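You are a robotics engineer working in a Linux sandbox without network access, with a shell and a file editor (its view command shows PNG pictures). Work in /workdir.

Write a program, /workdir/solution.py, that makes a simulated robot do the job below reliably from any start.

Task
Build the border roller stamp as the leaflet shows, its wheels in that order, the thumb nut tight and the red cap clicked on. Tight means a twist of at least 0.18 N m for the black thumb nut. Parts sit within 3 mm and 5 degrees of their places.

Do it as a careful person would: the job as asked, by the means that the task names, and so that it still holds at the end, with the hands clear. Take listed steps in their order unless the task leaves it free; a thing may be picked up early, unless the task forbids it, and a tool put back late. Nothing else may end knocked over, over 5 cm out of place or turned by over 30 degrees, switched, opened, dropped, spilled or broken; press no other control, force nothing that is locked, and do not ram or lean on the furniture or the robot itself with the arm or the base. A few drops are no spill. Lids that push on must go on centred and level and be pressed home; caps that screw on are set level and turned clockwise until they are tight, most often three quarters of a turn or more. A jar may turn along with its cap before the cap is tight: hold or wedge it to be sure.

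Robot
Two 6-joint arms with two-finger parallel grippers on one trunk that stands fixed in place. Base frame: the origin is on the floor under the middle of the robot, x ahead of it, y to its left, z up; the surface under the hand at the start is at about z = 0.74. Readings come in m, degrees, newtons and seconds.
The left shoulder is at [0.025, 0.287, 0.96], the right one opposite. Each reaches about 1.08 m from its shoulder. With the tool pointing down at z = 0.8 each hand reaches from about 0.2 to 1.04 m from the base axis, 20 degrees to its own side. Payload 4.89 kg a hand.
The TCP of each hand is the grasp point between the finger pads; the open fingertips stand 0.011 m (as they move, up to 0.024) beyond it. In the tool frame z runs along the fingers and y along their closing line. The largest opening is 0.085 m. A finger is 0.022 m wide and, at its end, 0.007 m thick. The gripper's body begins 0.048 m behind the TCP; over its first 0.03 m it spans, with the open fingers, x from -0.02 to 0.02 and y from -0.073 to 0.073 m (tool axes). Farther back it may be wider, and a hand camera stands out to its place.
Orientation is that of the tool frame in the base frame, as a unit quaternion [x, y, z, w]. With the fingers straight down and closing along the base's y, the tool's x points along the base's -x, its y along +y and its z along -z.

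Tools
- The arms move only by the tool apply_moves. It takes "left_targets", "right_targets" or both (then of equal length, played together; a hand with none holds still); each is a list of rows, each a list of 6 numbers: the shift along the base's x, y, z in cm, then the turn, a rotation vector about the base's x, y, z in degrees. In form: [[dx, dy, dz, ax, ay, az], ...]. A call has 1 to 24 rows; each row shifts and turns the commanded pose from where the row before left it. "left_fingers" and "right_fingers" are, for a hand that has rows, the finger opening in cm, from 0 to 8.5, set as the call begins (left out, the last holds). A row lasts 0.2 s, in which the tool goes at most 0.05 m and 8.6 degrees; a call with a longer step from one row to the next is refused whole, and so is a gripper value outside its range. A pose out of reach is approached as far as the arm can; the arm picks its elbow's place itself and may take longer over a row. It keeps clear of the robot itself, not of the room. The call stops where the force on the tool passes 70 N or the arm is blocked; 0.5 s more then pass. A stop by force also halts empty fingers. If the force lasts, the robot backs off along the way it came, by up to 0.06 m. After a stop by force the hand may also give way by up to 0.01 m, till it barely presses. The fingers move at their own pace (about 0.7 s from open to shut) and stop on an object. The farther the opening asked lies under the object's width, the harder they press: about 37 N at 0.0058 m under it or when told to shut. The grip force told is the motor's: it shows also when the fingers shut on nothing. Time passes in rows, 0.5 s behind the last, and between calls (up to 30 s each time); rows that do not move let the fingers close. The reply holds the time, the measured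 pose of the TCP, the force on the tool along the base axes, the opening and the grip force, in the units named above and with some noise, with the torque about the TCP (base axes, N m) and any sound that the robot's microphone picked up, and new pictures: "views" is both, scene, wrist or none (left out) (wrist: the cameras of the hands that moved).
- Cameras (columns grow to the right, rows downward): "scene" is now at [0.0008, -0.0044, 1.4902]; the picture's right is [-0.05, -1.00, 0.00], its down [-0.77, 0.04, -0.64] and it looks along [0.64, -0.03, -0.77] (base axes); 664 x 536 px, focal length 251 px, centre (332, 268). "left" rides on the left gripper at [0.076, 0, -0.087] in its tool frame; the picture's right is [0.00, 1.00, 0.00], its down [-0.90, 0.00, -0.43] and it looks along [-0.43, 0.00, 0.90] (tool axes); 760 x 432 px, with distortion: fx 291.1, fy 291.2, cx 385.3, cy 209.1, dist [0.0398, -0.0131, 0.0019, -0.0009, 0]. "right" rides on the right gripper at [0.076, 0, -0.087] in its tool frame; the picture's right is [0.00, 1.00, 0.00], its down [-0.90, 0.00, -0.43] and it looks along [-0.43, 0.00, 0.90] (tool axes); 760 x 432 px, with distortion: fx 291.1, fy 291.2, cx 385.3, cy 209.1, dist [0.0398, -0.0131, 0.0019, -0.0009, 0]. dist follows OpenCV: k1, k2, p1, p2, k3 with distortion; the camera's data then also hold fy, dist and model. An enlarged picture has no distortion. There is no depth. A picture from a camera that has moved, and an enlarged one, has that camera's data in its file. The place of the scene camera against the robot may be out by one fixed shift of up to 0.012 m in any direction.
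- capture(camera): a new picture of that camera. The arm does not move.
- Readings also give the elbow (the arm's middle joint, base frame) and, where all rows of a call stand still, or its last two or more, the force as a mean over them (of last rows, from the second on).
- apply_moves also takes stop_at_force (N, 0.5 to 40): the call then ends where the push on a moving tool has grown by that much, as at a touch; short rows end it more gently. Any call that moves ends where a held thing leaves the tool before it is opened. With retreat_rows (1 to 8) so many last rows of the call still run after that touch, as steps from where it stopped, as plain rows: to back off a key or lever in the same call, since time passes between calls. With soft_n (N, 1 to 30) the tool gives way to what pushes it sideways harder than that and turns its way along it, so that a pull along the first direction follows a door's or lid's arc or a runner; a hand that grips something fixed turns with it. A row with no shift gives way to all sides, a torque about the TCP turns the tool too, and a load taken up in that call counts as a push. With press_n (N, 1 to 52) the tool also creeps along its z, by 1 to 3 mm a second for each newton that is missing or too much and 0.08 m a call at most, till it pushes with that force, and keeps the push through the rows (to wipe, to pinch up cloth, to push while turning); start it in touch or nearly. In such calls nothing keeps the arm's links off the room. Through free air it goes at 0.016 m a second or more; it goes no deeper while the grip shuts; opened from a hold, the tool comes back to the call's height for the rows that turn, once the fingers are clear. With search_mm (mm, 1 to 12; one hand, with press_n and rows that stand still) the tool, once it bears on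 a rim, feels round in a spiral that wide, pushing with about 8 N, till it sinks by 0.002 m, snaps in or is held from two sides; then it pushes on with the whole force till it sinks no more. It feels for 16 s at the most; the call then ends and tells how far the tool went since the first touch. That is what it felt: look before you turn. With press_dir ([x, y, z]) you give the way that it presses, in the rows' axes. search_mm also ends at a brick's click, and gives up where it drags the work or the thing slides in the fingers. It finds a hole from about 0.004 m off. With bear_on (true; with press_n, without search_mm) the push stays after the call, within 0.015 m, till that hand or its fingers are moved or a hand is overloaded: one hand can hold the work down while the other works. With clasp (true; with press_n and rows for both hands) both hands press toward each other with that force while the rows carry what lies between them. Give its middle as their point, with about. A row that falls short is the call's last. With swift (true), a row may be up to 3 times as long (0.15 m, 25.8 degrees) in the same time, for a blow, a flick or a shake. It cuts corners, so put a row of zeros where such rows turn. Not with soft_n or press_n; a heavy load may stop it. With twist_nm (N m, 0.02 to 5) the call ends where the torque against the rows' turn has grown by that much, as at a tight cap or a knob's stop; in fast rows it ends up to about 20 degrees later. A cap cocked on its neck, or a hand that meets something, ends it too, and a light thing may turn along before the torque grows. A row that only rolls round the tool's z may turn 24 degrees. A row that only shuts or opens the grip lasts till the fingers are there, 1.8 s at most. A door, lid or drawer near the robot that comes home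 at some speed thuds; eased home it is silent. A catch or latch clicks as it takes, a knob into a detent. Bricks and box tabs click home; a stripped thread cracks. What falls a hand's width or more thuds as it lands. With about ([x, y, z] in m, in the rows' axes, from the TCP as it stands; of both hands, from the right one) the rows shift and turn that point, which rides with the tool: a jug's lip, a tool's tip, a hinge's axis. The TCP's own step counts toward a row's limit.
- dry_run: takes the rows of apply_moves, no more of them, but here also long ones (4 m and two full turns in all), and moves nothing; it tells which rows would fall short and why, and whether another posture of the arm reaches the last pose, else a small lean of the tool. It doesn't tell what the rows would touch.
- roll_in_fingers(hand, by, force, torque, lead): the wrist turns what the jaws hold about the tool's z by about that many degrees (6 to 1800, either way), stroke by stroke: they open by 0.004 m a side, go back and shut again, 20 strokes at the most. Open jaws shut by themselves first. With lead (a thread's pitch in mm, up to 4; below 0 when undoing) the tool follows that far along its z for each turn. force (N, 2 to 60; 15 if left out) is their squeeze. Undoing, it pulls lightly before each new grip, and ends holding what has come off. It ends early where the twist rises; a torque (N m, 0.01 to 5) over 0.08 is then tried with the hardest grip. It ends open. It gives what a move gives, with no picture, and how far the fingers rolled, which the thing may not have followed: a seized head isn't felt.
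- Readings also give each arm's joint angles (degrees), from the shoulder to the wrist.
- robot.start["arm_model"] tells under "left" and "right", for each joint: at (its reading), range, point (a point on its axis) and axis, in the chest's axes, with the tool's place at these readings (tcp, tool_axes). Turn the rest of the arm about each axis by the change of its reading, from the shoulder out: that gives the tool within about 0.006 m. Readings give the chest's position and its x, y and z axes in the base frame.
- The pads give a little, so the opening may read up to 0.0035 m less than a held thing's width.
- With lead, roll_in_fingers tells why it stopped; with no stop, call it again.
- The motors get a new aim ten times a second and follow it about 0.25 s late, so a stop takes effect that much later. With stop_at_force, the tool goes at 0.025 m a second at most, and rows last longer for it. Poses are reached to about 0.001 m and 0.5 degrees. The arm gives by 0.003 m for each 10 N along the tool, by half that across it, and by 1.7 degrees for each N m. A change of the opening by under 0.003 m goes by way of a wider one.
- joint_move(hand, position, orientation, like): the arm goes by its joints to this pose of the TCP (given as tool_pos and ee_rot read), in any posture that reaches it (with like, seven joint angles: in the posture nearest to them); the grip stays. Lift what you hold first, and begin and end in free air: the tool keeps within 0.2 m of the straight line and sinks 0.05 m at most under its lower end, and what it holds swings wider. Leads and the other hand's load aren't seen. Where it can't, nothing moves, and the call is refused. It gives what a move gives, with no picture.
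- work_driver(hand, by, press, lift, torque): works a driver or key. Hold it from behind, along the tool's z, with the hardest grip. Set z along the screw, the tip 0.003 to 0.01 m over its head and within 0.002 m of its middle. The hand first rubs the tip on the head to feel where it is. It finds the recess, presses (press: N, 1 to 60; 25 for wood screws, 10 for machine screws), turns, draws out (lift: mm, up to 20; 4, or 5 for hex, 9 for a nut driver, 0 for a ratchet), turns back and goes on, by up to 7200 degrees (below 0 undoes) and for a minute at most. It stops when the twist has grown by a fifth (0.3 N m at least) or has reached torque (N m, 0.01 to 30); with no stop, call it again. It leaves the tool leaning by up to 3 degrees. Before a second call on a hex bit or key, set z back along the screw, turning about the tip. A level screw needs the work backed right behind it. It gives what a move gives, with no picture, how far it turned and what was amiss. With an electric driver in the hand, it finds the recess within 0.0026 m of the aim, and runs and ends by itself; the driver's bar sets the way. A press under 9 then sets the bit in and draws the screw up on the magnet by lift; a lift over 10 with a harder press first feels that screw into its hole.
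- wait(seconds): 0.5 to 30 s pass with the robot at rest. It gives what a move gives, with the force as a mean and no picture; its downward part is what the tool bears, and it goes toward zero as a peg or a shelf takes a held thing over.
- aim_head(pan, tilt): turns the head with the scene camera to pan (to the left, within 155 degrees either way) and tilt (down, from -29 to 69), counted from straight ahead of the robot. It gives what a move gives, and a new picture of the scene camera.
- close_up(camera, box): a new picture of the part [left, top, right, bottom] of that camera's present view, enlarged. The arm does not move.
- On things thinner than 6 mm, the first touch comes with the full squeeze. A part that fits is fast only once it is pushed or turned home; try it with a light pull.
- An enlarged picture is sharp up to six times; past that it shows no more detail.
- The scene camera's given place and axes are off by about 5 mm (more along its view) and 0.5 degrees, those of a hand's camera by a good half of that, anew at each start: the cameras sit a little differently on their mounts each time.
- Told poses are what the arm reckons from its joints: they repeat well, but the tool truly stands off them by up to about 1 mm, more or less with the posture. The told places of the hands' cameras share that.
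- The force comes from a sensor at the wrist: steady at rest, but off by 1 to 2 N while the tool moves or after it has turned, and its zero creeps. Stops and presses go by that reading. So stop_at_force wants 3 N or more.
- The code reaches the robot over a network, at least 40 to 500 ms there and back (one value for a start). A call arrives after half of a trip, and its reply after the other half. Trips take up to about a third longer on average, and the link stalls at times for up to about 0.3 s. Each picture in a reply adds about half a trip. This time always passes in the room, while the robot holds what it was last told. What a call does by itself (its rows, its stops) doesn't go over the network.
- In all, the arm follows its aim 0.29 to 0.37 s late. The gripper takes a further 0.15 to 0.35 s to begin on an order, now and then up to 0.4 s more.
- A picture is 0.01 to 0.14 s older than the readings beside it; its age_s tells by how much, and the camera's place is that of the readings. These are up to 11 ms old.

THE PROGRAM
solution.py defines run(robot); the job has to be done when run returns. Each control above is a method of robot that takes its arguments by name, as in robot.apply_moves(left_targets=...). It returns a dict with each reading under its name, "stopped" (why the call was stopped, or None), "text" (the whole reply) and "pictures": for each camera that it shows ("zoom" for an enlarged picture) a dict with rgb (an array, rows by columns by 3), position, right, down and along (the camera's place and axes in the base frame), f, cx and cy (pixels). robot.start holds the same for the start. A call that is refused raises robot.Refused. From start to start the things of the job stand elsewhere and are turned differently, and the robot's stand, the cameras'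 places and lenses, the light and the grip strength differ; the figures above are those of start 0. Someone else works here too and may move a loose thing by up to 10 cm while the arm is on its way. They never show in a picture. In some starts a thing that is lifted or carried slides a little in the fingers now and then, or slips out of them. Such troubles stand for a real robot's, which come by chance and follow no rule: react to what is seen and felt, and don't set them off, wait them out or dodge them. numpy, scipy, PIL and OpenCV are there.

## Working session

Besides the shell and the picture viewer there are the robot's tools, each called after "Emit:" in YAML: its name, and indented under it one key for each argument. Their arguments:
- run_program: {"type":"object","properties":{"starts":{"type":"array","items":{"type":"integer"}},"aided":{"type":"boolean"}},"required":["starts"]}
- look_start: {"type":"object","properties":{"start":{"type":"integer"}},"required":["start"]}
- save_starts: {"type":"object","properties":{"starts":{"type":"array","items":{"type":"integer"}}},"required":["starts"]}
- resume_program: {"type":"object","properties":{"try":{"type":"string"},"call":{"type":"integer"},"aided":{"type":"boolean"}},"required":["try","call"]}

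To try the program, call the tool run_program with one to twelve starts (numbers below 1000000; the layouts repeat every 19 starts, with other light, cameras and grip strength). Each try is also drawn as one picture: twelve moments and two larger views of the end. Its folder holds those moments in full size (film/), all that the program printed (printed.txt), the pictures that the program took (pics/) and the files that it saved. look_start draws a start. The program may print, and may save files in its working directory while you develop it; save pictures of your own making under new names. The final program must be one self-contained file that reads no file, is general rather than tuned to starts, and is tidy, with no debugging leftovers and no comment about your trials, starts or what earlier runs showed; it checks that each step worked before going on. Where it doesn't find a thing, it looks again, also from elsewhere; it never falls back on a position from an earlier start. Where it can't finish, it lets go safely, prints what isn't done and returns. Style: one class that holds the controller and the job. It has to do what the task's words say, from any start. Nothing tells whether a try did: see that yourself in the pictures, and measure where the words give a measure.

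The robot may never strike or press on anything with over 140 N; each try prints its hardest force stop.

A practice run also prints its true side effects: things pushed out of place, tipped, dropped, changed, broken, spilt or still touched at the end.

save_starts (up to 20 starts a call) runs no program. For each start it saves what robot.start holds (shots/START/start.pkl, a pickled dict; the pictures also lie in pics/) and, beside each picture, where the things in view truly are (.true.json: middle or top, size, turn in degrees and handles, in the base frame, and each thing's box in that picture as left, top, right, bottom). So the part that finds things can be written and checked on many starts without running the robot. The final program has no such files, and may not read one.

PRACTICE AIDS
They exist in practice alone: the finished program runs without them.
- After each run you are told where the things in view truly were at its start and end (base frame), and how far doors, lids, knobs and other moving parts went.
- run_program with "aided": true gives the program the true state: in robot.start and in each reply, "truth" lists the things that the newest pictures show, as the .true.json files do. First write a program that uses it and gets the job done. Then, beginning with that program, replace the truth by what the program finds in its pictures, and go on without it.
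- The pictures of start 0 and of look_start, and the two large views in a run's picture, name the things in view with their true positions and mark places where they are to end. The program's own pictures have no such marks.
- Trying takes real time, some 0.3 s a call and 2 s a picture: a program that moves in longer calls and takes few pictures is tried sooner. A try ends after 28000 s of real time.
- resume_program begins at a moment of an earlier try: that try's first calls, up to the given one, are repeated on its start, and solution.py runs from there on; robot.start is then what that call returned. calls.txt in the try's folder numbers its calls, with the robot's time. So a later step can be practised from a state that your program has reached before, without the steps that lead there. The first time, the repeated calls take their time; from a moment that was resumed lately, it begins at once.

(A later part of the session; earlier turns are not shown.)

```bash
cd /workdir && ls && ls src dev runs | head -120 && wc -l src/*.py dev/*.py
```

```text
dev
mk.sh
pics
runs
shots
show_truth.py
solution.py
src
start0
dev:
base.py
cal.pkl
e1.py
e2.py
e3.py
e4.py
e5.py
e6.py
ed.py
lib.py
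mont.py
ortho.py
scene0.pkl
scene1.pkl
scene2.pkl
scene3.pkl
scene4.pkl
scene5.pkl
scene6.pkl
scene7.pkl
t_cal.py
t_col.py
t_dims.py
t_dims2.py
t_hand.py
t_leaf.py
t_plan.py
t_show.py
t_survey.py
x_nut.py
z_dev.py

runs:
002_start0
003_start3
004_start4
005_start4
006_start4
007_start0
007_start1
007_start2
007_start3
007_start4
007_start5
007_start6
007_start7
008_start4
009_start0
009_start1
009_start2
009_start3
009_start4
009_start5
009_start6
009_start7
010_start1
010_start19
010_start2
010_start24
010_start3
010_start4
010_start6
010_start7
011_start1
011_start19
011_start2
011_start24
011_start3
011_start4
011_start6
011_start7

src:
a_head.py
b_geom.py
c_vision.py
d_find.py
e_arm.py
f_job.py
    98 src/a_head.py
   213 src/b_geom.py
   116 src/c_vision.py
   216 src/d_find.py
   112 src/e_arm.py
   837 src/f_job.py
    50 dev/base.py
    22 dev/e1.py
    25 dev/e2.py
    39 dev/e3.py
    24 dev/e4.py
    50 dev/e5.py
    39 dev/e6.py
    10 dev/ed.py
    39 dev/lib.py
     9 dev/mont.py
    18 dev/ortho.py
    20 dev/t_cal.py
    24 dev/t_col.py
    20 dev/t_dims.py
    58 dev/t_dims2.py
    14 dev/t_hand.py
     9 dev/t_leaf.py
    17 dev/t_plan.py
     7 dev/t_show.py
    23 dev/t_survey.py
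    26 dev/x_nut.py
   103 dev/z_dev.py
  2238 total
```

```bash
cd /workdir && cat src/a_head.py src/b_geom.py
```

```text
"""Builds the border roller stamp with a two-armed robot.

The head camera reads the leaflet and finds the parts roughly. The hand cameras, calibrated on the
spot, measure each part and the frame by fitting their shapes to the edges in enlarged pictures.
Lengths are in metres unless a name says otherwise, and poses are 4 x 4 matrices.
"""
import functools
import itertools
from types import SimpleNamespace

import cv2
import numpy as np
from scipy.optimize import least_squares
from scipy.spatial.distance import cdist
from scipy.spatial.transform import Rotation

MM = 0.001
UP = np.array([0.0, 0.0, 1.0])
FINGERS_DOWN = np.diag([-1.0, 1.0, -1.0])
STILL = [np.zeros(6)]
HANDS = ("left", "right")
SIDE = {"left": 1, "right": -1}
OTHER = {"left": "right", "right": "left"}

TABLE_Z = 0.74
BOARD_Z = TABLE_Z + 9 * MM

# A solid is an upright prism over a rounded rectangle, in mm in its thing's own frame:
# middle x, y; half length, half width; corner radius; bottom, top; radius of its rims.
SOLIDS = {kind: np.array(rows) * MM for kind, rows in {
    "wheel": [(0, 0, 23.9, 23.9, 23.9, 0, 10, 0.3)],
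    "spacer": [(0, 0, 11, 11, 11, 0, 8, 0.6)],
    "roller": [(0, 0, 14.1, 14.1, 14.1, 0, 82, 0.3)],
    "bridge": [(0, 0, 35.8, 13.9, 0.5, 0, 5, 0.2)],
    "nut": [(0, 0, 12.9, 12.9, 12.9, 4, 14, 0.7), (0, 0, 7, 7, 7, 0, 4, 0.3)],
    "cap": [(0, 0, 7, 7, 7, 0, 11, 0.9)],
    "frame": [(132, 0, 53, 12.8, 6, 1, 20.5, 4.7), (26, 0, 47.7, 19.8, 9, 0, 5, 0.5),
              (0, 0, 5, 5, 5, 5, 88.4, 1), (40, 0, 5, 5, 5, 5, 88.4, 1),
              (0, 0, 3, 3, 3, 88.4, 106.2, 1.2), (40, 0, 2.8, 2.8, 2.8, 88.4, 100.2, 0.8)],
    "board": [(0, 0, 160, 340, 1, 0, 9, 0.8),
              (70, -195, 25, 4, 1, 9, 17, 0.5), (70, -235, 25, 4, 1, 9, 17, 0.5)],
    "leaflet": [(0, 0, 210, 150, 0.5, -3, 0, 0.2)],
    "round the leaflet": [(0, 0, 222, 160, 1, -150, 8, 0)],
    "round a hand": [(0, 0, 75, 75, 75, -300, 25, 0), (0, 0, 115, 115, 115, -135, -65, 0)],
    "table": [(0, 0, 400, 650, 1, -40, 0, 0)],
    "walls": [(490, 0, 100, 900, 1, -700, 900, 0), (0, 750, 900, 100, 1, -700, 900, 0),
              (0, -750, 400, 100, 1, -700, 900, 0)],
}.items()}

# A ring is a circle that shows on a face, in mm: middle x, y, z; radius; the side it faces.
RINGS = {kind: np.array(rows) * MM for kind, rows in {
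    "wheel": [(0, 0, 10, 12.8, 1), (0, 0, 10, 6.3, 1), (0, 0, 9, 5.3, 1),
              (0, 0, 0, 12.8, -1), (0, 0, 0, 6.3, -1), (0, 0, 1, 5.3, -1)],
    "spacer": [(0, 0, 8, 6.2, 1), (0, 0, 7, 5.3, 1), (0, 0, 0, 6.2, -1), (0, 0, 1, 5.3, -1)],
    "roller": [(0, 0, 82, 6.2, 1), (0, 0, 81, 5.3, 1), (0, 0, 0, 6.2, -1), (0, 0, 1, 5.3, -1)],
    "bridge": [(-20, 0, 5, 3.5, 1), (20, 0, 5, 3.5, 1), (-20, 0, 0, 3.5, -1), (20, 0, 0, 3.5, -1)],
    "nut": [(0, 0, 14, 4.1, 1), (0, 0, 13, 3.3, 1), (0, 0, 0, 4.1, -1)],
    "cap": [(0, 0, 0, 3.8, -1)],
}.items()}

NECK = (64 * MM, 84 * MM)  # where the frame's plate tapers, which its solids leave out

# How far, in degrees, a thing may be turned about its y or else its x where it has come to rest.
TILTS = {"wheel": (0, 18, 45, 90), "spacer": (0, 25, 47, 90), "roller": (0, 90), "bridge": (0, 12),
         "nut": (0, 35, 60, 90, 140, 180), "cap": (0, 45, 90, 135, 180), "frame": (0,)}
ROLLS = {"bridge": (20, 50, 90), "frame": (-15, 15)}

# Hue and its tolerance in degrees, and the least saturation.
HUES = {"green": (105, 35, 0.35), "pink": (328, 26, 0.28), "yellow": (51, 15, 0.5),
        "purple": (270, 28, 0.35), "orange": (22, 13, 0.6), "red": (0, 12, 0.5)}
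WHEEL_COLOURS = [colour for colour in HUES if colour != "red"]

# Where the fingers take a thing, in mm: its width; the x and z of the place; the tips' reach past it.
GRIPS = {kind: np.array(row) * MM for kind, row in {
    "wheel": (49, 0, 5, 3.2), "spacer": (22, 0, 4, 2.4), "roller": (28, 0, 68, 11),
    "bridge": (28, 0, 2.5, 3), "nut": (26, 0, 9, 6), "cap": (14, 0, 5.5, 3), "frame": (26, 100, 11, 8),
}.items()}

# Where the parts' feet sit on the frame.
SEATS = {kind: np.array(seat) * MM for kind, seat in {
    "wheel": (0, 0, 5), "spacer": (0, 0, 15), "roller": (40, 0, 5),
    "bridge": (20, 0, 88.4), "nut": (0, 0, 93.4), "cap": (40, 0, 93.4),
}.items()}
# The heights of a part's foot on the frame at which it meets its stud, and is past all that may catch it.
ENTRIES = {kind: np.array(heights) * MM for kind, heights in {
    "wheel": (106.2, 82), "spacer": (106.2, 82), "roller": (100.2, 82),
    "bridge": (106.2, 92), "nut": (106.2, 99.3), "cap": (100.2, 95.3),
}.items()}
HOME = 2.5 * MM  # how far above its seat a part may sit
WHEEL_PITCH = 18 * MM
THREAD_PITCH = 1 * MM
TIGHT_NM = 0.18
PATIENCE_S = 1800

# The tool's yaw and pitch in degrees, and where the wheel then is in the camera's frame.
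CALIBRATION_VIEWS = ((0, 0, 0, -0.03, 0.24), (70, 0, 0.11, -0.02, 0.24), (70, 20, 0, -0.09, 0.24),
                     (0, 0, 0, 0, 0.38), (0, -20, 0, 0.02, 0.27), (-70, 0, -0.11, -0.02, 0.24),
                     (-110, 0, 0, -0.03, 0.24))


# ---------------------------------------------------------------------------------- geometry

def pose_of(position=(0, 0, 0), rotation=np.eye(3)):
    pose = np.eye(4)
    pose[:3, :3], pose[:3, 3] = rotation, position
    return pose


def inverse(pose):
    return pose_of(-pose[:3, :3].T @ pose[:3, 3], pose[:3, :3].T)


def carry(pose, points):
    """Points given in the frame of a pose, expressed in the frame that the pose is given in."""
    return np.asarray(points) @ pose[:3, :3].T + pose[:3, 3]


def shifted(pose, shift):
    return pose_of(pose[:3, 3] + shift, pose[:3, :3])


def unit(vectors):
    return vectors / np.maximum(np.linalg.norm(vectors, axis=-1, keepdims=True), 1e-12)


def turn(axis, degrees):
    return cv2.Rodrigues(unit(np.asarray(axis, float)) * np.radians(degrees))[0]


def angle_between(a, b):
    return np.degrees(np.arctan2(np.linalg.norm(np.cross(a, b)), np.dot(a, b)))


def swing(a, b):
    """The shortest rotation that takes direction a to direction b."""
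    axis = np.cross(a, b)
    if np.linalg.norm(axis) < 1e-9:
        axis = np.cross(a, np.eye(3)[np.argmin(np.abs(a))])
    return turn(axis, angle_between(a, b))


def turned_about(pose, point, rotation):
    return pose_of(point + rotation @ (pose[:3, 3] - point), rotation @ pose[:3, :3])


def nudge(twist):
    """The pose for a rotation vector in radians followed by a shift."""
    return pose_of(twist[3:], Rotation.from_rotvec(twist[:3]).as_matrix())


def rotation_between(a, b):
    """The rotation vector, in degrees, that turns pose a as pose b is turned."""
    return np.degrees(cv2.Rodrigues(b[:3, :3] @ a[:3, :3].T)[0].ravel())


def spin_between(a, b):
    return np.linalg.norm(rotation_between(a, b))


def tilt_of(pose):
    return angle_between(pose[:3, 2], UP)


def levelled(pose, pivot):
    """The pose set upright about a point that is given in its own frame."""
    return turned_about(pose, carry(pose, pivot), swing(pose[:3, 2], UP))


def middle_of(thing):
    return carry(thing.pose, thing.shape.middle)


def outline_distance(solid, xy):
    """Signed distance from points to the outline of a solid, seen along its z."""
    over = np.abs(xy - solid[:2]) - (solid[2:4] - solid[4])
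    return np.linalg.norm(np.maximum(over, 0), axis=-1) + np.minimum(over.max(-1), 0) - solid[4]


def outline(solid, spacing):
    """Points round the outline of a solid, and the outward normals there."""
    xy, normals = rounded_rectangle(*solid[2:5], spacing)
    return solid[:2] + xy, normals


@functools.lru_cache(maxsize=None)
def rounded_rectangle(half_length, half_width, radius, spacing):
    core = np.array([half_length, half_width]) - radius
    count = int(np.clip(np.pi / 2 * radius / spacing, 1 if core.any() else 4, 16))
    points, normals = [], []
    corners = np.array([(1, 1), (-1, 1), (-1, -1), (1, -1), (1, 1)]) * core
    for k in range(4):
        straight = int(np.linalg.norm(corners[k + 1] - corners[k]) / spacing)
        share = np.r_[np.zeros(count), (np.arange(straight) + 0.5) / max(straight, 1)]
        angles = (k + np.r_[(np.arange(count) + 0.5) / count, np.ones(straight)]) * np.pi / 2
        normals.append(np.c_[np.cos(angles), np.sin(angles)])
        points.append(corners[k] + share[:, None] * (corners[k + 1] - corners[k]))
    normals = np.vstack(normals)
    return np.vstack(points) + radius * normals, normals


def with_z(xy, z):
    points = np.empty((len(xy), 3))
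    points[:, :2], points[:, 2] = xy, z
    return points


def surface(solid, spacing):
    """Points all over a solid."""
    xy = outline(solid, spacing)[0]
    heights = np.linspace(solid[5], solid[6], int((solid[6] - solid[5]) / spacing) + 2)
    shares = np.arange(0, 1, spacing / min(solid[2:4]))
    return np.vstack([with_z(xy, z) for z in heights] + [
        with_z(solid[:2] + share * (xy - solid[:2]), z) for share in shares for z in solid[5:7]])


def shape_of(kind, mounted=()):
    """A thing's solids, rings and surface points, with those of the parts that are mounted on it."""
    solids, rings = SOLIDS[kind], RINGS.get(kind, np.zeros((0, 5)))
    for part in mounted:
        x, _, z = part.seat
        solids = np.vstack([solids, part.shape.solids + (x, 0, 0, 0, 0, z, z, 0)])
        rings = np.vstack([rings, part.shape.rings + (x, 0, z, 0, 0)])
    low = np.c_[solids[:, :2] - solids[:, 2:4], solids[:, 5]].min(0)
    high = np.c_[solids[:, :2] + solids[:, 2:4], solids[:, 6]].max(0)
    spacing = np.clip(max(high - low) / 30, 0.8 * MM, 2.5 * MM)
    return SimpleNamespace(kind=kind, solids=solids, rings=rings, spacing=spacing,
                           points=np.vstack([surface(solid, 3 * spacing) for solid in solids]),
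                           size=high - low, middle=(low + high) / 2, is_round=high[0] == high[1])


def clearance(points, obstacles):
    """How far, sideways, the points keep from all posed solids that they don't pass over."""
    least = np.inf
    for pose, solids in obstacles:
        local = carry(inverse(pose), points)
        for solid in solids:
            beside = local[(local[:, 2] > solid[5] - MM) & (local[:, 2] < solid[6] + MM), :2]
            least = min(least, outline_distance(solid, beside).min(initial=np.inf))
    return least


def hidden(points, eye, solids, margin=-0.2 * MM):
    """Which points lie behind one of the solids, as seen from the eye."""
    rays = eye - points
    climb = np.where(np.abs(rays[:, 2]) < 1e-9, 1e-9, rays[:, 2])
    run = np.maximum((rays[:, :2] ** 2).sum(1), 1e-12)
    behind = np.zeros(len(points), bool)
    for solid in solids:
        grown = margin - 0.35 * solid[7]
        ends = (np.array([[solid[5] - grown], [solid[6] + grown]]) - points[:, 2]) / climb
        enter, leave = np.clip(np.sort(ends, 0), 0, 1)
        nearest = np.clip(((solid[:2] - points[:, :2]) * rays[:, :2]).sum(1) / run, enter, leave)
        passed = points[:, :2] + np.array([enter, nearest, leave])[..., None] * rays[:, :2]
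        behind |= (leave > enter) & (outline_distance(solid, passed).min(0) < grown)
    return behind


def solid_edges(solid, eye, spacing):
    """Yields the points, tangents and weight of each edge of a solid that faces the eye."""
    xy, normals = outline(solid, spacing)
    bevel = solid[7]
    sideways = with_z(normals, 0.0)
    tangents = with_z(normals[:, ::-1] * (-1, 1), 0.0)
    for z, sign in ((solid[5], -1), (solid[6], 1)):
        core = with_z(xy - bevel * normals, z - sign * bevel)
        view = unit(eye - core)
        side, face = (view * sideways).sum(1, keepdims=True), sign * view[:, 2:]
        rim = ((side > 0) != (face > 0))[:, 0]
        bulge = unit(np.abs(face) * sideways + np.abs(side) * sign * UP)
        yield (core + bevel * bulge)[rim], tangents[rim], 1.0
        if bevel < 1.2 * MM:
            crease = ((side > 0) & (face > 0))[:, 0]
            yield (core + bevel * unit(sideways + sign * UP))[crease], tangents[crease], 0.3
    facing = ((eye[:2] - xy) * normals).sum(1)
    heights = np.arange(solid[5] + bevel + spacing / 2, solid[6] - bevel, spacing)
    for k in np.flatnonzero((facing > 0) != np.roll(facing > 0, 1)):
        share = facing[k] / (facing[k] - facing[k - 1])
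        normal = unit(normals[k] + share * (normals[k - 1] - normals[k]))
        flank = xy[k] + solid[4] * (normal - normals[k])
        yield with_z(np.tile(flank, (len(heights), 1)), heights), np.tile(UP, (len(heights), 1)), 1.0


def covered(view, points):
    """Which points a view cannot show."""
    blocked = ~in_picture(view, points)
    for pose, solids in view.covers:
        local = inverse(pose)
        blocked |= hidden(carry(local, points), carry(local, view.pose[:3, 3]), solids, 0.8 * MM)
    return blocked


def visible_edges(shape, pose, view, whole=False):
    """Edge points of a shape that show in a view: points and tangents in its frame, and weights.

    With whole, only those that the shape itself hides are left out.
    """
    eye = carry(inverse(pose), view.pose[:3, 3])
    edges = [edge for solid in shape.solids for edge in solid_edges(solid, eye, shape.spacing)]
    for x, y, z, radius, side in shape.rings:
        if unit(eye - (x, y, z))[2] * np.sign(side) > 0.3:
            xy, normals = outline(np.array([x, y, radius, radius, radius]), min(shape.spacing, MM))
            edges.append((with_z(xy, z), with_z(normals[:, ::-1] * (-1, 1), 0.0), 0.7))
    points, tangents = (np.vstack([edge[k] for edge in edges]) for k in (0, 1))
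    weights = np.concatenate([np.full(len(edge[0]), edge[2]) for edge in edges])
    lifted = points + np.where(weights[:, None] == 0.7, 3 * MM * unit(eye - points), 0)
    keep = ~hidden(lifted, eye, shape.solids)
    if shape.kind == "frame":
        keep &= (points[:, 0] < NECK[0]) | (points[:, 0] > NECK[1])
    if not whole:
        keep &= ~covered(view, carry(pose, points))
    return points[keep], tangents[keep], weights[keep]
```

```bash
cd /workdir && cat src/c_vision.py src/d_find.py
```

```text
# ---------------------------------------------------------------------------------- pictures

def view_of(picture, correction=np.eye(4), covers=()):
    """A picture as a pinhole view. Covers are the posed solids that are known to block it."""
    rgb, f, cx, cy = np.asarray(picture["rgb"], np.uint8), picture["f"], picture["cx"], picture["cy"]
    if picture.get("dist") is not None:
        matrix = np.array([[f, 0, cx], [0, f, cy], [0, 0, 1]])
        rgb = cv2.undistort(rgb, matrix, np.array(picture["dist"], float))
    axes = Rotation.from_matrix(np.c_[picture["right"], picture["down"], picture["along"]])
    told = pose_of(picture["position"], axes.as_matrix())
    tone = cv2.GaussianBlur(np.log(rgb.astype(np.float32) + 20), (0, 0), 0.8)
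    return SimpleNamespace(rgb=rgb, tone=tone, f=f, centre=np.array([cx, cy]) - 0.5, told=told,
                           pose=told @ correction, covers=list(covers))


def project(view, points):
    local = (np.asarray(points) - view.pose[:3, 3]) @ view.pose[:3, :3]
    return view.centre + view.f * local[..., :2] / np.maximum(local[..., 2:], 1e-3)


def in_picture(view, points, border=3):
    pixels = project(view, points)
    return ((pixels > border) & (pixels < np.array(view.rgb.shape[1::-1]) - 1 - border)).all(-1)


def pixel_size(view, point):
    return max((point - view.pose[:3, 3]) @ view.pose[:3, 2], 0.02) / view.f


def sample(view, image, points):
    """The image's values at a two-dimensional array of points in space."""
    pixels = np.clip(project(view, points), -1e4, 1e4).astype(np.float32)
    return cv2.remap(image, pixels, None, cv2.INTER_LINEAR, borderMode=cv2.BORDER_REPLICATE)


def edge_hits(view, points, tangents, reach):
    """Looks across each expected edge; gives the normals, and the edges' offsets and clearness."""
    normals = unit(np.cross(tangents, points - view.pose[:3, 3]))
    step = 0.8 * pixel_size(view, points.mean(0))
    count = int(reach / step) + 4
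    across = points[:, None] + np.arange(-count, count + 1)[:, None] * step * normals[:, None]
    strips = [sample(view, view.tone, across + k * step * tangents[:, None]) for k in (-2, 0, 2)]
    profile = np.mean(strips, axis=0)
    askew = np.linalg.norm(strips[2] - strips[0], axis=2)[:, 2:-2]
    slope = np.linalg.norm(profile[:, 2:] - profile[:, :-2], axis=2)
    before, here, after = slope[:, :-2], slope[:, 1:-1], slope[:, 2:]
    grain = np.clip(3.5 * np.percentile(slope, 20), 0.025, 0.06)
    peaks = np.where((here > before) & (here >= after) & (here > askew), here, 0)
    rows, best = np.arange(len(points))[:, None], np.argsort(-peaks, axis=1)[:, :5]
    fraction = 0.5 * (before - after) / np.minimum(before - 2 * here + after, -1e-9)
    offsets = (best + np.clip(fraction[rows, best], -0.5, 0.5) + 2 - count) * step
    strength = peaks[rows, best]
    rank = np.sqrt(strength / np.maximum(strength[:, :1], 1e-6))
    return normals, offsets, strength ** 4 / (strength ** 4 + grain ** 4) * (0.5 + 0.5 * rank)


def fit(shape, pose, views, slack, reach=2.5 * MM, prior=None):
    """Fits a shape to the edges in some views; gives its pose and the share of its edges found.

    Slack is how far it may be from the prior pose (the first guess, if none is given): degrees
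    about x, y and z, then mm along them. In the share, edges of rare directions count for more.
    """
    prior = pose if prior is None else prior
    stiffness = np.diag(1 / np.r_[np.radians(slack[:3]), np.array(slack[3:]) * MM] ** 2)
    support = 0.0
    for span in (reach, reach / 2, 0.0):
        start, pivot = pose, carry(pose, shape.middle)
        found = []
        for view in views:
            points, tangents, weights = visible_edges(shape, pose, view)
            if len(points) >= 10:
                placed, blur = carry(pose, points), max(0.7 * pixel_size(view, pivot), 0.16 * MM)
                hits = edge_hits(view, placed, tangents @ pose[:3, :3].T, span + 5 * blur)
                found.append((points, weights, np.full(len(points), blur), *hits))
        if not found:
            return pose, 0.0
        points, weights, blur, normals, offsets, clearness = map(np.concatenate, zip(*found))
        for width in np.linspace(span / 2, span / 5, 6):
            placed, pivot = carry(pose, points), carry(pose, shape.middle)
            misses = offsets - ((placed - carry(start, points)) * normals).sum(1, keepdims=True)
            spread = np.hypot(blur, width)
            pull = clearness * np.exp(-0.5 * (misses / spread[:, None]) ** 2)
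            total = pull.sum(1) + 1e-9
            trust = weights * total / (total + 0.15) / (3 * spread) ** 2
            slopes = np.c_[np.cross(placed - pivot, normals), normals]
            drift = np.r_[Rotation.from_matrix(pose[:3, :3] @ prior[:3, :3].T).as_rotvec(),
                          pivot - carry(prior, shape.middle)]
            twist = np.linalg.solve((slopes.T * trust) @ slopes + stiffness,
                                    slopes.T @ (trust * (pull * misses).sum(1) / total)
                                    - stiffness @ drift)
            pose = shifted(turned_about(pose, pivot, nudge(twist)[:3, :3]), twist[3:])
        matched = (clearness * np.exp(-0.5 * (misses / (2 * blur[:, None])) ** 2)).max(1)
        spread = (normals.T * weights) @ normals / weights.sum() + 0.1 * np.eye(3)
        shares = weights * (normals * np.linalg.solve(spread, normals.T).T).sum(1)
        support = float(matched @ shares / shares.sum())
    return pose, support


def camera_correction(told_poses, sightings):
    """A camera's true pose in its told frame, from sightings of one point; also the worst miss."""
    def misses(values):
        rows = []
        for told, seen in zip(told_poses, sightings):
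            miss = carry(inverse(told @ nudge(values[:6])), values[6:]) - seen
            rows.append(miss - 0.9 * (miss @ unit(seen)) * unit(seen))
        return np.array(rows)

    def cost(values):
        return np.r_[misses(values).ravel() / (0.12 * MM),
                     values[:3] / np.radians(0.4), values[3:6] / (4 * MM)]

    first = np.r_[np.zeros(6), carry(told_poses[0], sightings[0])]
    values = least_squares(cost, first, x_scale=MM).x
    return nudge(values[:6]), np.linalg.norm(misses(values), axis=1).max()


# ---------------------------------------------------------------------------------- finding

def on_level(view, points, z):
    """Where the lines of sight through some points meet the height z."""
    eye = view.pose[:3, 3]
    return eye + (points - eye) * (z - eye[2]) / (points[..., 2:] - eye[2])


def level_grid(low, high, step, z):
    """Points that cover a level rectangle, x down the rows and y along them."""
    x, y = (np.arange(a, b + step / 2, step) for a, b in zip(low, high))
    return np.stack(np.broadcast_arrays(x[:, None], y, z), -1)


def top_view(views, low, high, step=0.7 * MM):
    """Joins views taken from one place into one that looks straight down on the table."""
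    grid = level_grid(low, high, step, TABLE_Z)
    rgb, inner = np.zeros(grid.shape, np.float32), np.zeros(grid.shape[:2], np.float32)
    for view in views:
        rows, columns = (np.bartlett(size) for size in view.rgb.shape[:2])
        weight = sample(view, np.outer(rows, columns).astype(np.float32), grid) ** 2 + 1e-12
        rgb += weight[..., None] * sample(view, view.rgb, grid)
        inner += weight
    eye = views[0].pose[:3, 3]
    cy, cx = (eye[:2] - low) / step + 0.5
    return view_of({"rgb": rgb / inner[..., None], "f": (eye[2] - TABLE_Z) / step, "cx": cx, "cy": cy,
                    "position": eye, "right": (0, 1, 0), "down": (1, 0, 0), "along": -UP},
                   covers=views[0].covers)


def colour_mask(colour, rgb):
    """Which pixels of a patch can be of that colour; greys are judged against the whole patch."""
    hue, saturation, value = cv2.split(cv2.cvtColor(rgb.astype(np.float32), cv2.COLOR_RGB2HSV))
    if colour in HUES:
        middle, tolerance, least = HUES[colour]
        return (np.abs((hue - middle + 180) % 360 - 180) < tolerance) & (saturation > least)
    if colour == "black":
        return (value < min(0.75 * np.percentile(value, 70), 125)) & (saturation * value < 24)
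    if colour == "wood":
        return (np.abs(hue - 33) < 17) & (saturation > 0.2)
    return (saturation < 0.36) & (value > 0.75 * np.median(value))


def skin(shape, pose, view):
    """Points just inside the outline of a shape's first solid, which show its colour."""
    solid = shape.solids[0]
    xy, normals = outline(solid, 3 * MM)
    middle = (solid[5] + solid[6]) / 2
    face = solid[6] - MM if carry(inverse(pose), view.pose[:3, 3])[2] > middle else solid[5] + MM
    return carry(pose, np.vstack([with_z(xy - 2.5 * MM * normals, z) for z in (face, middle)]))


def colour_share(thing, pose, view):
    """How much of a thing's skin has its colour, were it in that pose."""
    points, middle = skin(thing.shape, pose, view), carry(pose, thing.shape.middle)
    points = points[~covered(view, points)]
    around = level_grid(middle[:2] - 0.04, middle[:2] + 0.04, 3 * MM, middle[2]).reshape(-1, 3)
    mask = colour_mask(thing.colour, sample(view, view.rgb, np.vstack([points, around])[None]))
    return mask[0, :len(points)].sum() / max(len(points), 1)


def resting_rotations(shape, fineness):
    """The ways in which a shape may lie, closely enough spaced for its outline to be matched."""
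    leans = [turn((0, 1, 0), tilt) for tilt in TILTS[shape.kind]]
    for lean in leans + [turn((1, 0, 0), roll) for roll in ROLLS.get(shape.kind, ())]:
        upright = abs(lean[2, 2])
        length = 0.02 if shape.is_round and upright > 0.01 else max(shape.size)
        count = 1 if shape.is_round and upright > 0.99 else 4 * int(fineness * np.clip(5 * length, 0.08, 0.5))
        for yaw in np.arange(count) * 360 / count:
            yield turn(UP, yaw) @ lean


def resting_pose(shape, rotation, spot):
    """The pose of a shape that lies on a spot, its middle above that."""
    height = -((shape.points - shape.middle) @ rotation[2]).min()
    return pose_of(spot + height * UP - rotation @ shape.middle, rotation)


def edge_layers(view, grid, thing):
    """At each point of a level grid: an edge's doubled direction as x and y, and the thing's colour."""
    step = grid[1, 0, 0] - grid[0, 0, 0]
    tone = np.mean([sample(view, view.tone, grid + (x, y, 0)) for x, y
                    in itertools.product((-step / 4, step / 4), repeat=2)], axis=0)
    down, along = (cv2.Sobel(tone, -1, *order, scale=1 / 8) for order in ((0, 1), (1, 0)))
    edges = ((down + 1j * along) ** 2).sum(2)
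    edges /= np.abs(edges) + 0.05 ** 2
    sparse = on_level(view, grid[::2, ::2], grid[0, 0, 2] + max(0.0, thing.shape.size[2] - 0.014))
    blind = covered(view, sparse.reshape(-1, 3)).reshape(sparse.shape[:2])
    clear = cv2.resize(blind.astype(np.float32), grid.shape[1::-1]) < 0.2
    coloured = colour_mask(thing.colour, sample(view, view.rgb, grid))
    return np.float32(np.dstack([edges.real, edges.imag, coloured]) * clear[..., None])


def matches(thing, view, spot, radius, fineness):
    """Slides a thing round a spot in each way that it may lie; yields the best scores and poses."""
    shape = thing.shape
    step = max(min(max(shape.size), 0.08) / fineness, 1.3 * pixel_size(view, spot), radius / 70)
    poses = [resting_pose(shape, rotation, spot) for rotation in resting_rotations(shape, fineness)]

    def cells(points):
        return (on_level(view, points, spot[2]) - spot)[:, :2] / step

    half = int(max(np.abs(cells(carry(pose, shape.points))).max() for pose in poses)) + 4
    slide = int(radius / step) + 1
    reach = (half + slide) * step
    layers = edge_layers(view, level_grid(spot[:2] - reach, spot[:2] + reach, step, spot[2]), thing)
    if (np.linalg.norm(layers[..., :2], axis=2) * layers[..., 2] > 0.4).sum() < 12:
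        return
    for pose in poses:
        points, tangents, weights = visible_edges(shape, pose, view, whole=True)
        edge, inside = cells(carry(pose, points)), cells(skin(shape, pose, view))
        across = -(unit(cells(carry(pose, points + MM * tangents)) - edge) @ (1, 1j)) ** 2
        across *= weights / weights.sum()
        template = np.zeros((2 * half + 1, 2 * half + 1, 3), np.float32)
        for layer, (where, values) in enumerate(((edge, across.real), (edge, across.imag),
                                                 (inside, 0.4 / len(inside)))):
            np.add.at(template[..., layer], tuple(np.rint(where.T + half).astype(int)), values)
        scores = cv2.matchTemplate(layers, template, cv2.TM_CCORR)
        peaks = np.argwhere(scores == cv2.dilate(scores, np.ones((15, 15))))
        for peak in peaks[np.argsort(-scores[tuple(peaks.T)])[:3]]:
            yield scores[tuple(peak)], shifted(pose, np.r_[(peak - slide) * step, 0])


def plausibility(thing, pose, view):
    """From 0 to 1: whether enough of a thing would show in that pose, and in its own colour."""
    shown, whole = (visible_edges(thing.shape, pose, view, whole)[2].sum() for whole in (False, True))
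    return min(1.0, shown / whole / 0.5) * min(1.0, colour_share(thing, pose, view) / 0.5)


def search(thing, views, spot, radius):
    """The best pose of a thing that lies near a spot, and how well the views support it."""
    found = [pose for _, pose in sorted(matches(thing, views[0], spot, radius, 45), key=lambda match: -match[0])]
    level = [pose for pose in found if pose[2, 2] > 0.99]
    reach = min(max(thing.shape.size) / 12, 5 * MM)
    best = None, 0.0
    for pose, lean in [(pose, 0.3) for pose in level[:1]] + [(pose, 8) for pose in level[:1] + found[:5]]:
        pose, support = fit(thing.shape, pose, views, (lean, lean, 8, 6, 6, 5), reach)
        if support > 0.4:
            pose, support = fit(thing.shape, pose, views, (lean, lean, 3, 3, 3, 3), reach / 2)
        support *= plausibility(thing, pose, views[0])
        if support > best[1] + 0.01:
            best = pose, support
    return best


def likely_spots(thing, view, low, high):
    """Yields the places in a level rectangle where a view may show such a thing, the best first."""
    radius = 0.12 * (view.pose[2, 3] - TABLE_Z)
    middles = level_grid(low + radius, high, 2 * radius, BOARD_Z).reshape(-1, 3)
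    found = [match for spot in middles for match in matches(thing, view, spot, radius, 28)]
    given = []
    for _, pose in sorted(found, key=lambda match: -match[0]):
        xy = carry(pose, thing.shape.middle)[:2]
        if all(np.linalg.norm(xy - other) > 0.018 for other in given):
            given.append(xy)
            yield xy


def find_board(view):
    """The pose of the wooden board in a view from above, or None."""
    small = cv2.resize(view.rgb, None, fx=0.25, fy=0.25, interpolation=cv2.INTER_AREA)
    warmth = np.uint8(np.clip(100 + 130 * np.log((small[..., 0] + 5.0) / (small[..., 2] + 5.0)), 0, 255))
    warm = cv2.threshold(warmth, 0, 1, cv2.THRESH_OTSU)[1] & colour_mask("wood", small)
    warm = cv2.morphologyEx(warm, cv2.MORPH_OPEN, np.ones((15, 15)))
    shape, scale = shape_of("board"), 4 * pixel_size(view, BOARD_Z * UP)
    for contour in cv2.findContours(warm, cv2.RETR_EXTERNAL, cv2.CHAIN_APPROX_SIMPLE)[0]:
        corners = (cv2.boxPoints(cv2.minAreaRect(contour)) - view.centre / 4)[:, ::-1] * scale
        short, long = sorted(np.diff(corners[:3], axis=0), key=np.linalg.norm)
        if np.allclose(np.linalg.norm([short, long], axis=1), shape.size[:2], rtol=0.15):
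            middle = np.r_[view.pose[:2, 3] + corners.mean(0), TABLE_Z]
            pose = pose_of(middle, turn(UP, np.degrees(np.arctan(short[1] / short[0]))))
            return fit(shape, pose, [view], (0.01, 0.01, 3, 10, 10, 0.01), 10 * MM)[0]
    return None


def find_leaflet(view, board):
    """The pose of the leaflet, the light sheet that leans behind the board, or None."""
    shape = shape_of("leaflet")
    xy, normals = outline(shape.solids[0], 20 * MM)
    xy, normals = xy[normals[:, 1] > -0.5], normals[normals[:, 1] > -0.5]
    shifts = level_grid((0.2, -0.2), (0.34, 0.2), 4 * MM, 0.0).reshape(-1, 1, 3) @ board[:3, :3].T
    found = []
    for yaw, lift in itertools.product(range(-4, 5), (-3 * MM, 4 * MM, 11 * MM)):
        rotation = board[:3, :3] @ turn(UP, yaw - 90) @ turn((1, 0, 0), 60)
        pose = resting_pose(shape, rotation, board[:3, 3] + lift * UP)
        paper, beside = (sample(view, view.tone, carry(pose, with_z(xy + out * normals, 0)) + shifts)
                         for out in (-3.5 * MM, 3.5 * MM))
        scores = np.tanh((paper - beside).mean(2) / 0.1).mean(1)
        found.append((scores.max(), shifted(pose, shifts[scores.argmax(), 0])))
    score, pose = max(found, key=lambda match: match[0])
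    return pose if score > 0.5 else None


def read_wheel_order(view, leaflet):
    """The wheels' colours in the leaflet's steps 2, 4, 6, 8 and 10, or None if they are unclear."""
    def print_at(x, y, half_width, half_height):
        grid = level_grid((x - half_width, y - half_height), (x + half_width, y + half_height), 1, 0)
        return sample(view, view.rgb, carry(leaflet, grid * MM)).reshape(-1, 3)

    paper = np.median(print_at(0, 0, 200, 140), axis=0)
    hues = []
    for row, column in (divmod(step - 1, 6) for step in (2, 4, 6, 8, 10)):
        icon = print_at(-146 + 67 * column, 108 - 86 * row, 11, 8) / paper
        vivid = icon[np.ptp(icon, axis=1) > 0.4 * icon.max(1)]
        if len(vivid) < 25:
            return None
        hues.append(cv2.cvtColor(np.float32([[np.median(vivid, axis=0)]]), cv2.COLOR_RGB2HSV)[0, 0, 0])

    def misfit(order):
        return np.linalg.norm([(hue - HUES[colour][0] + 180) % 360 - 180
                               for hue, colour in zip(hues, order)])

    order = min(itertools.permutations(WHEEL_COLOURS), key=misfit)
    return order if misfit(order) < 50 else None
```

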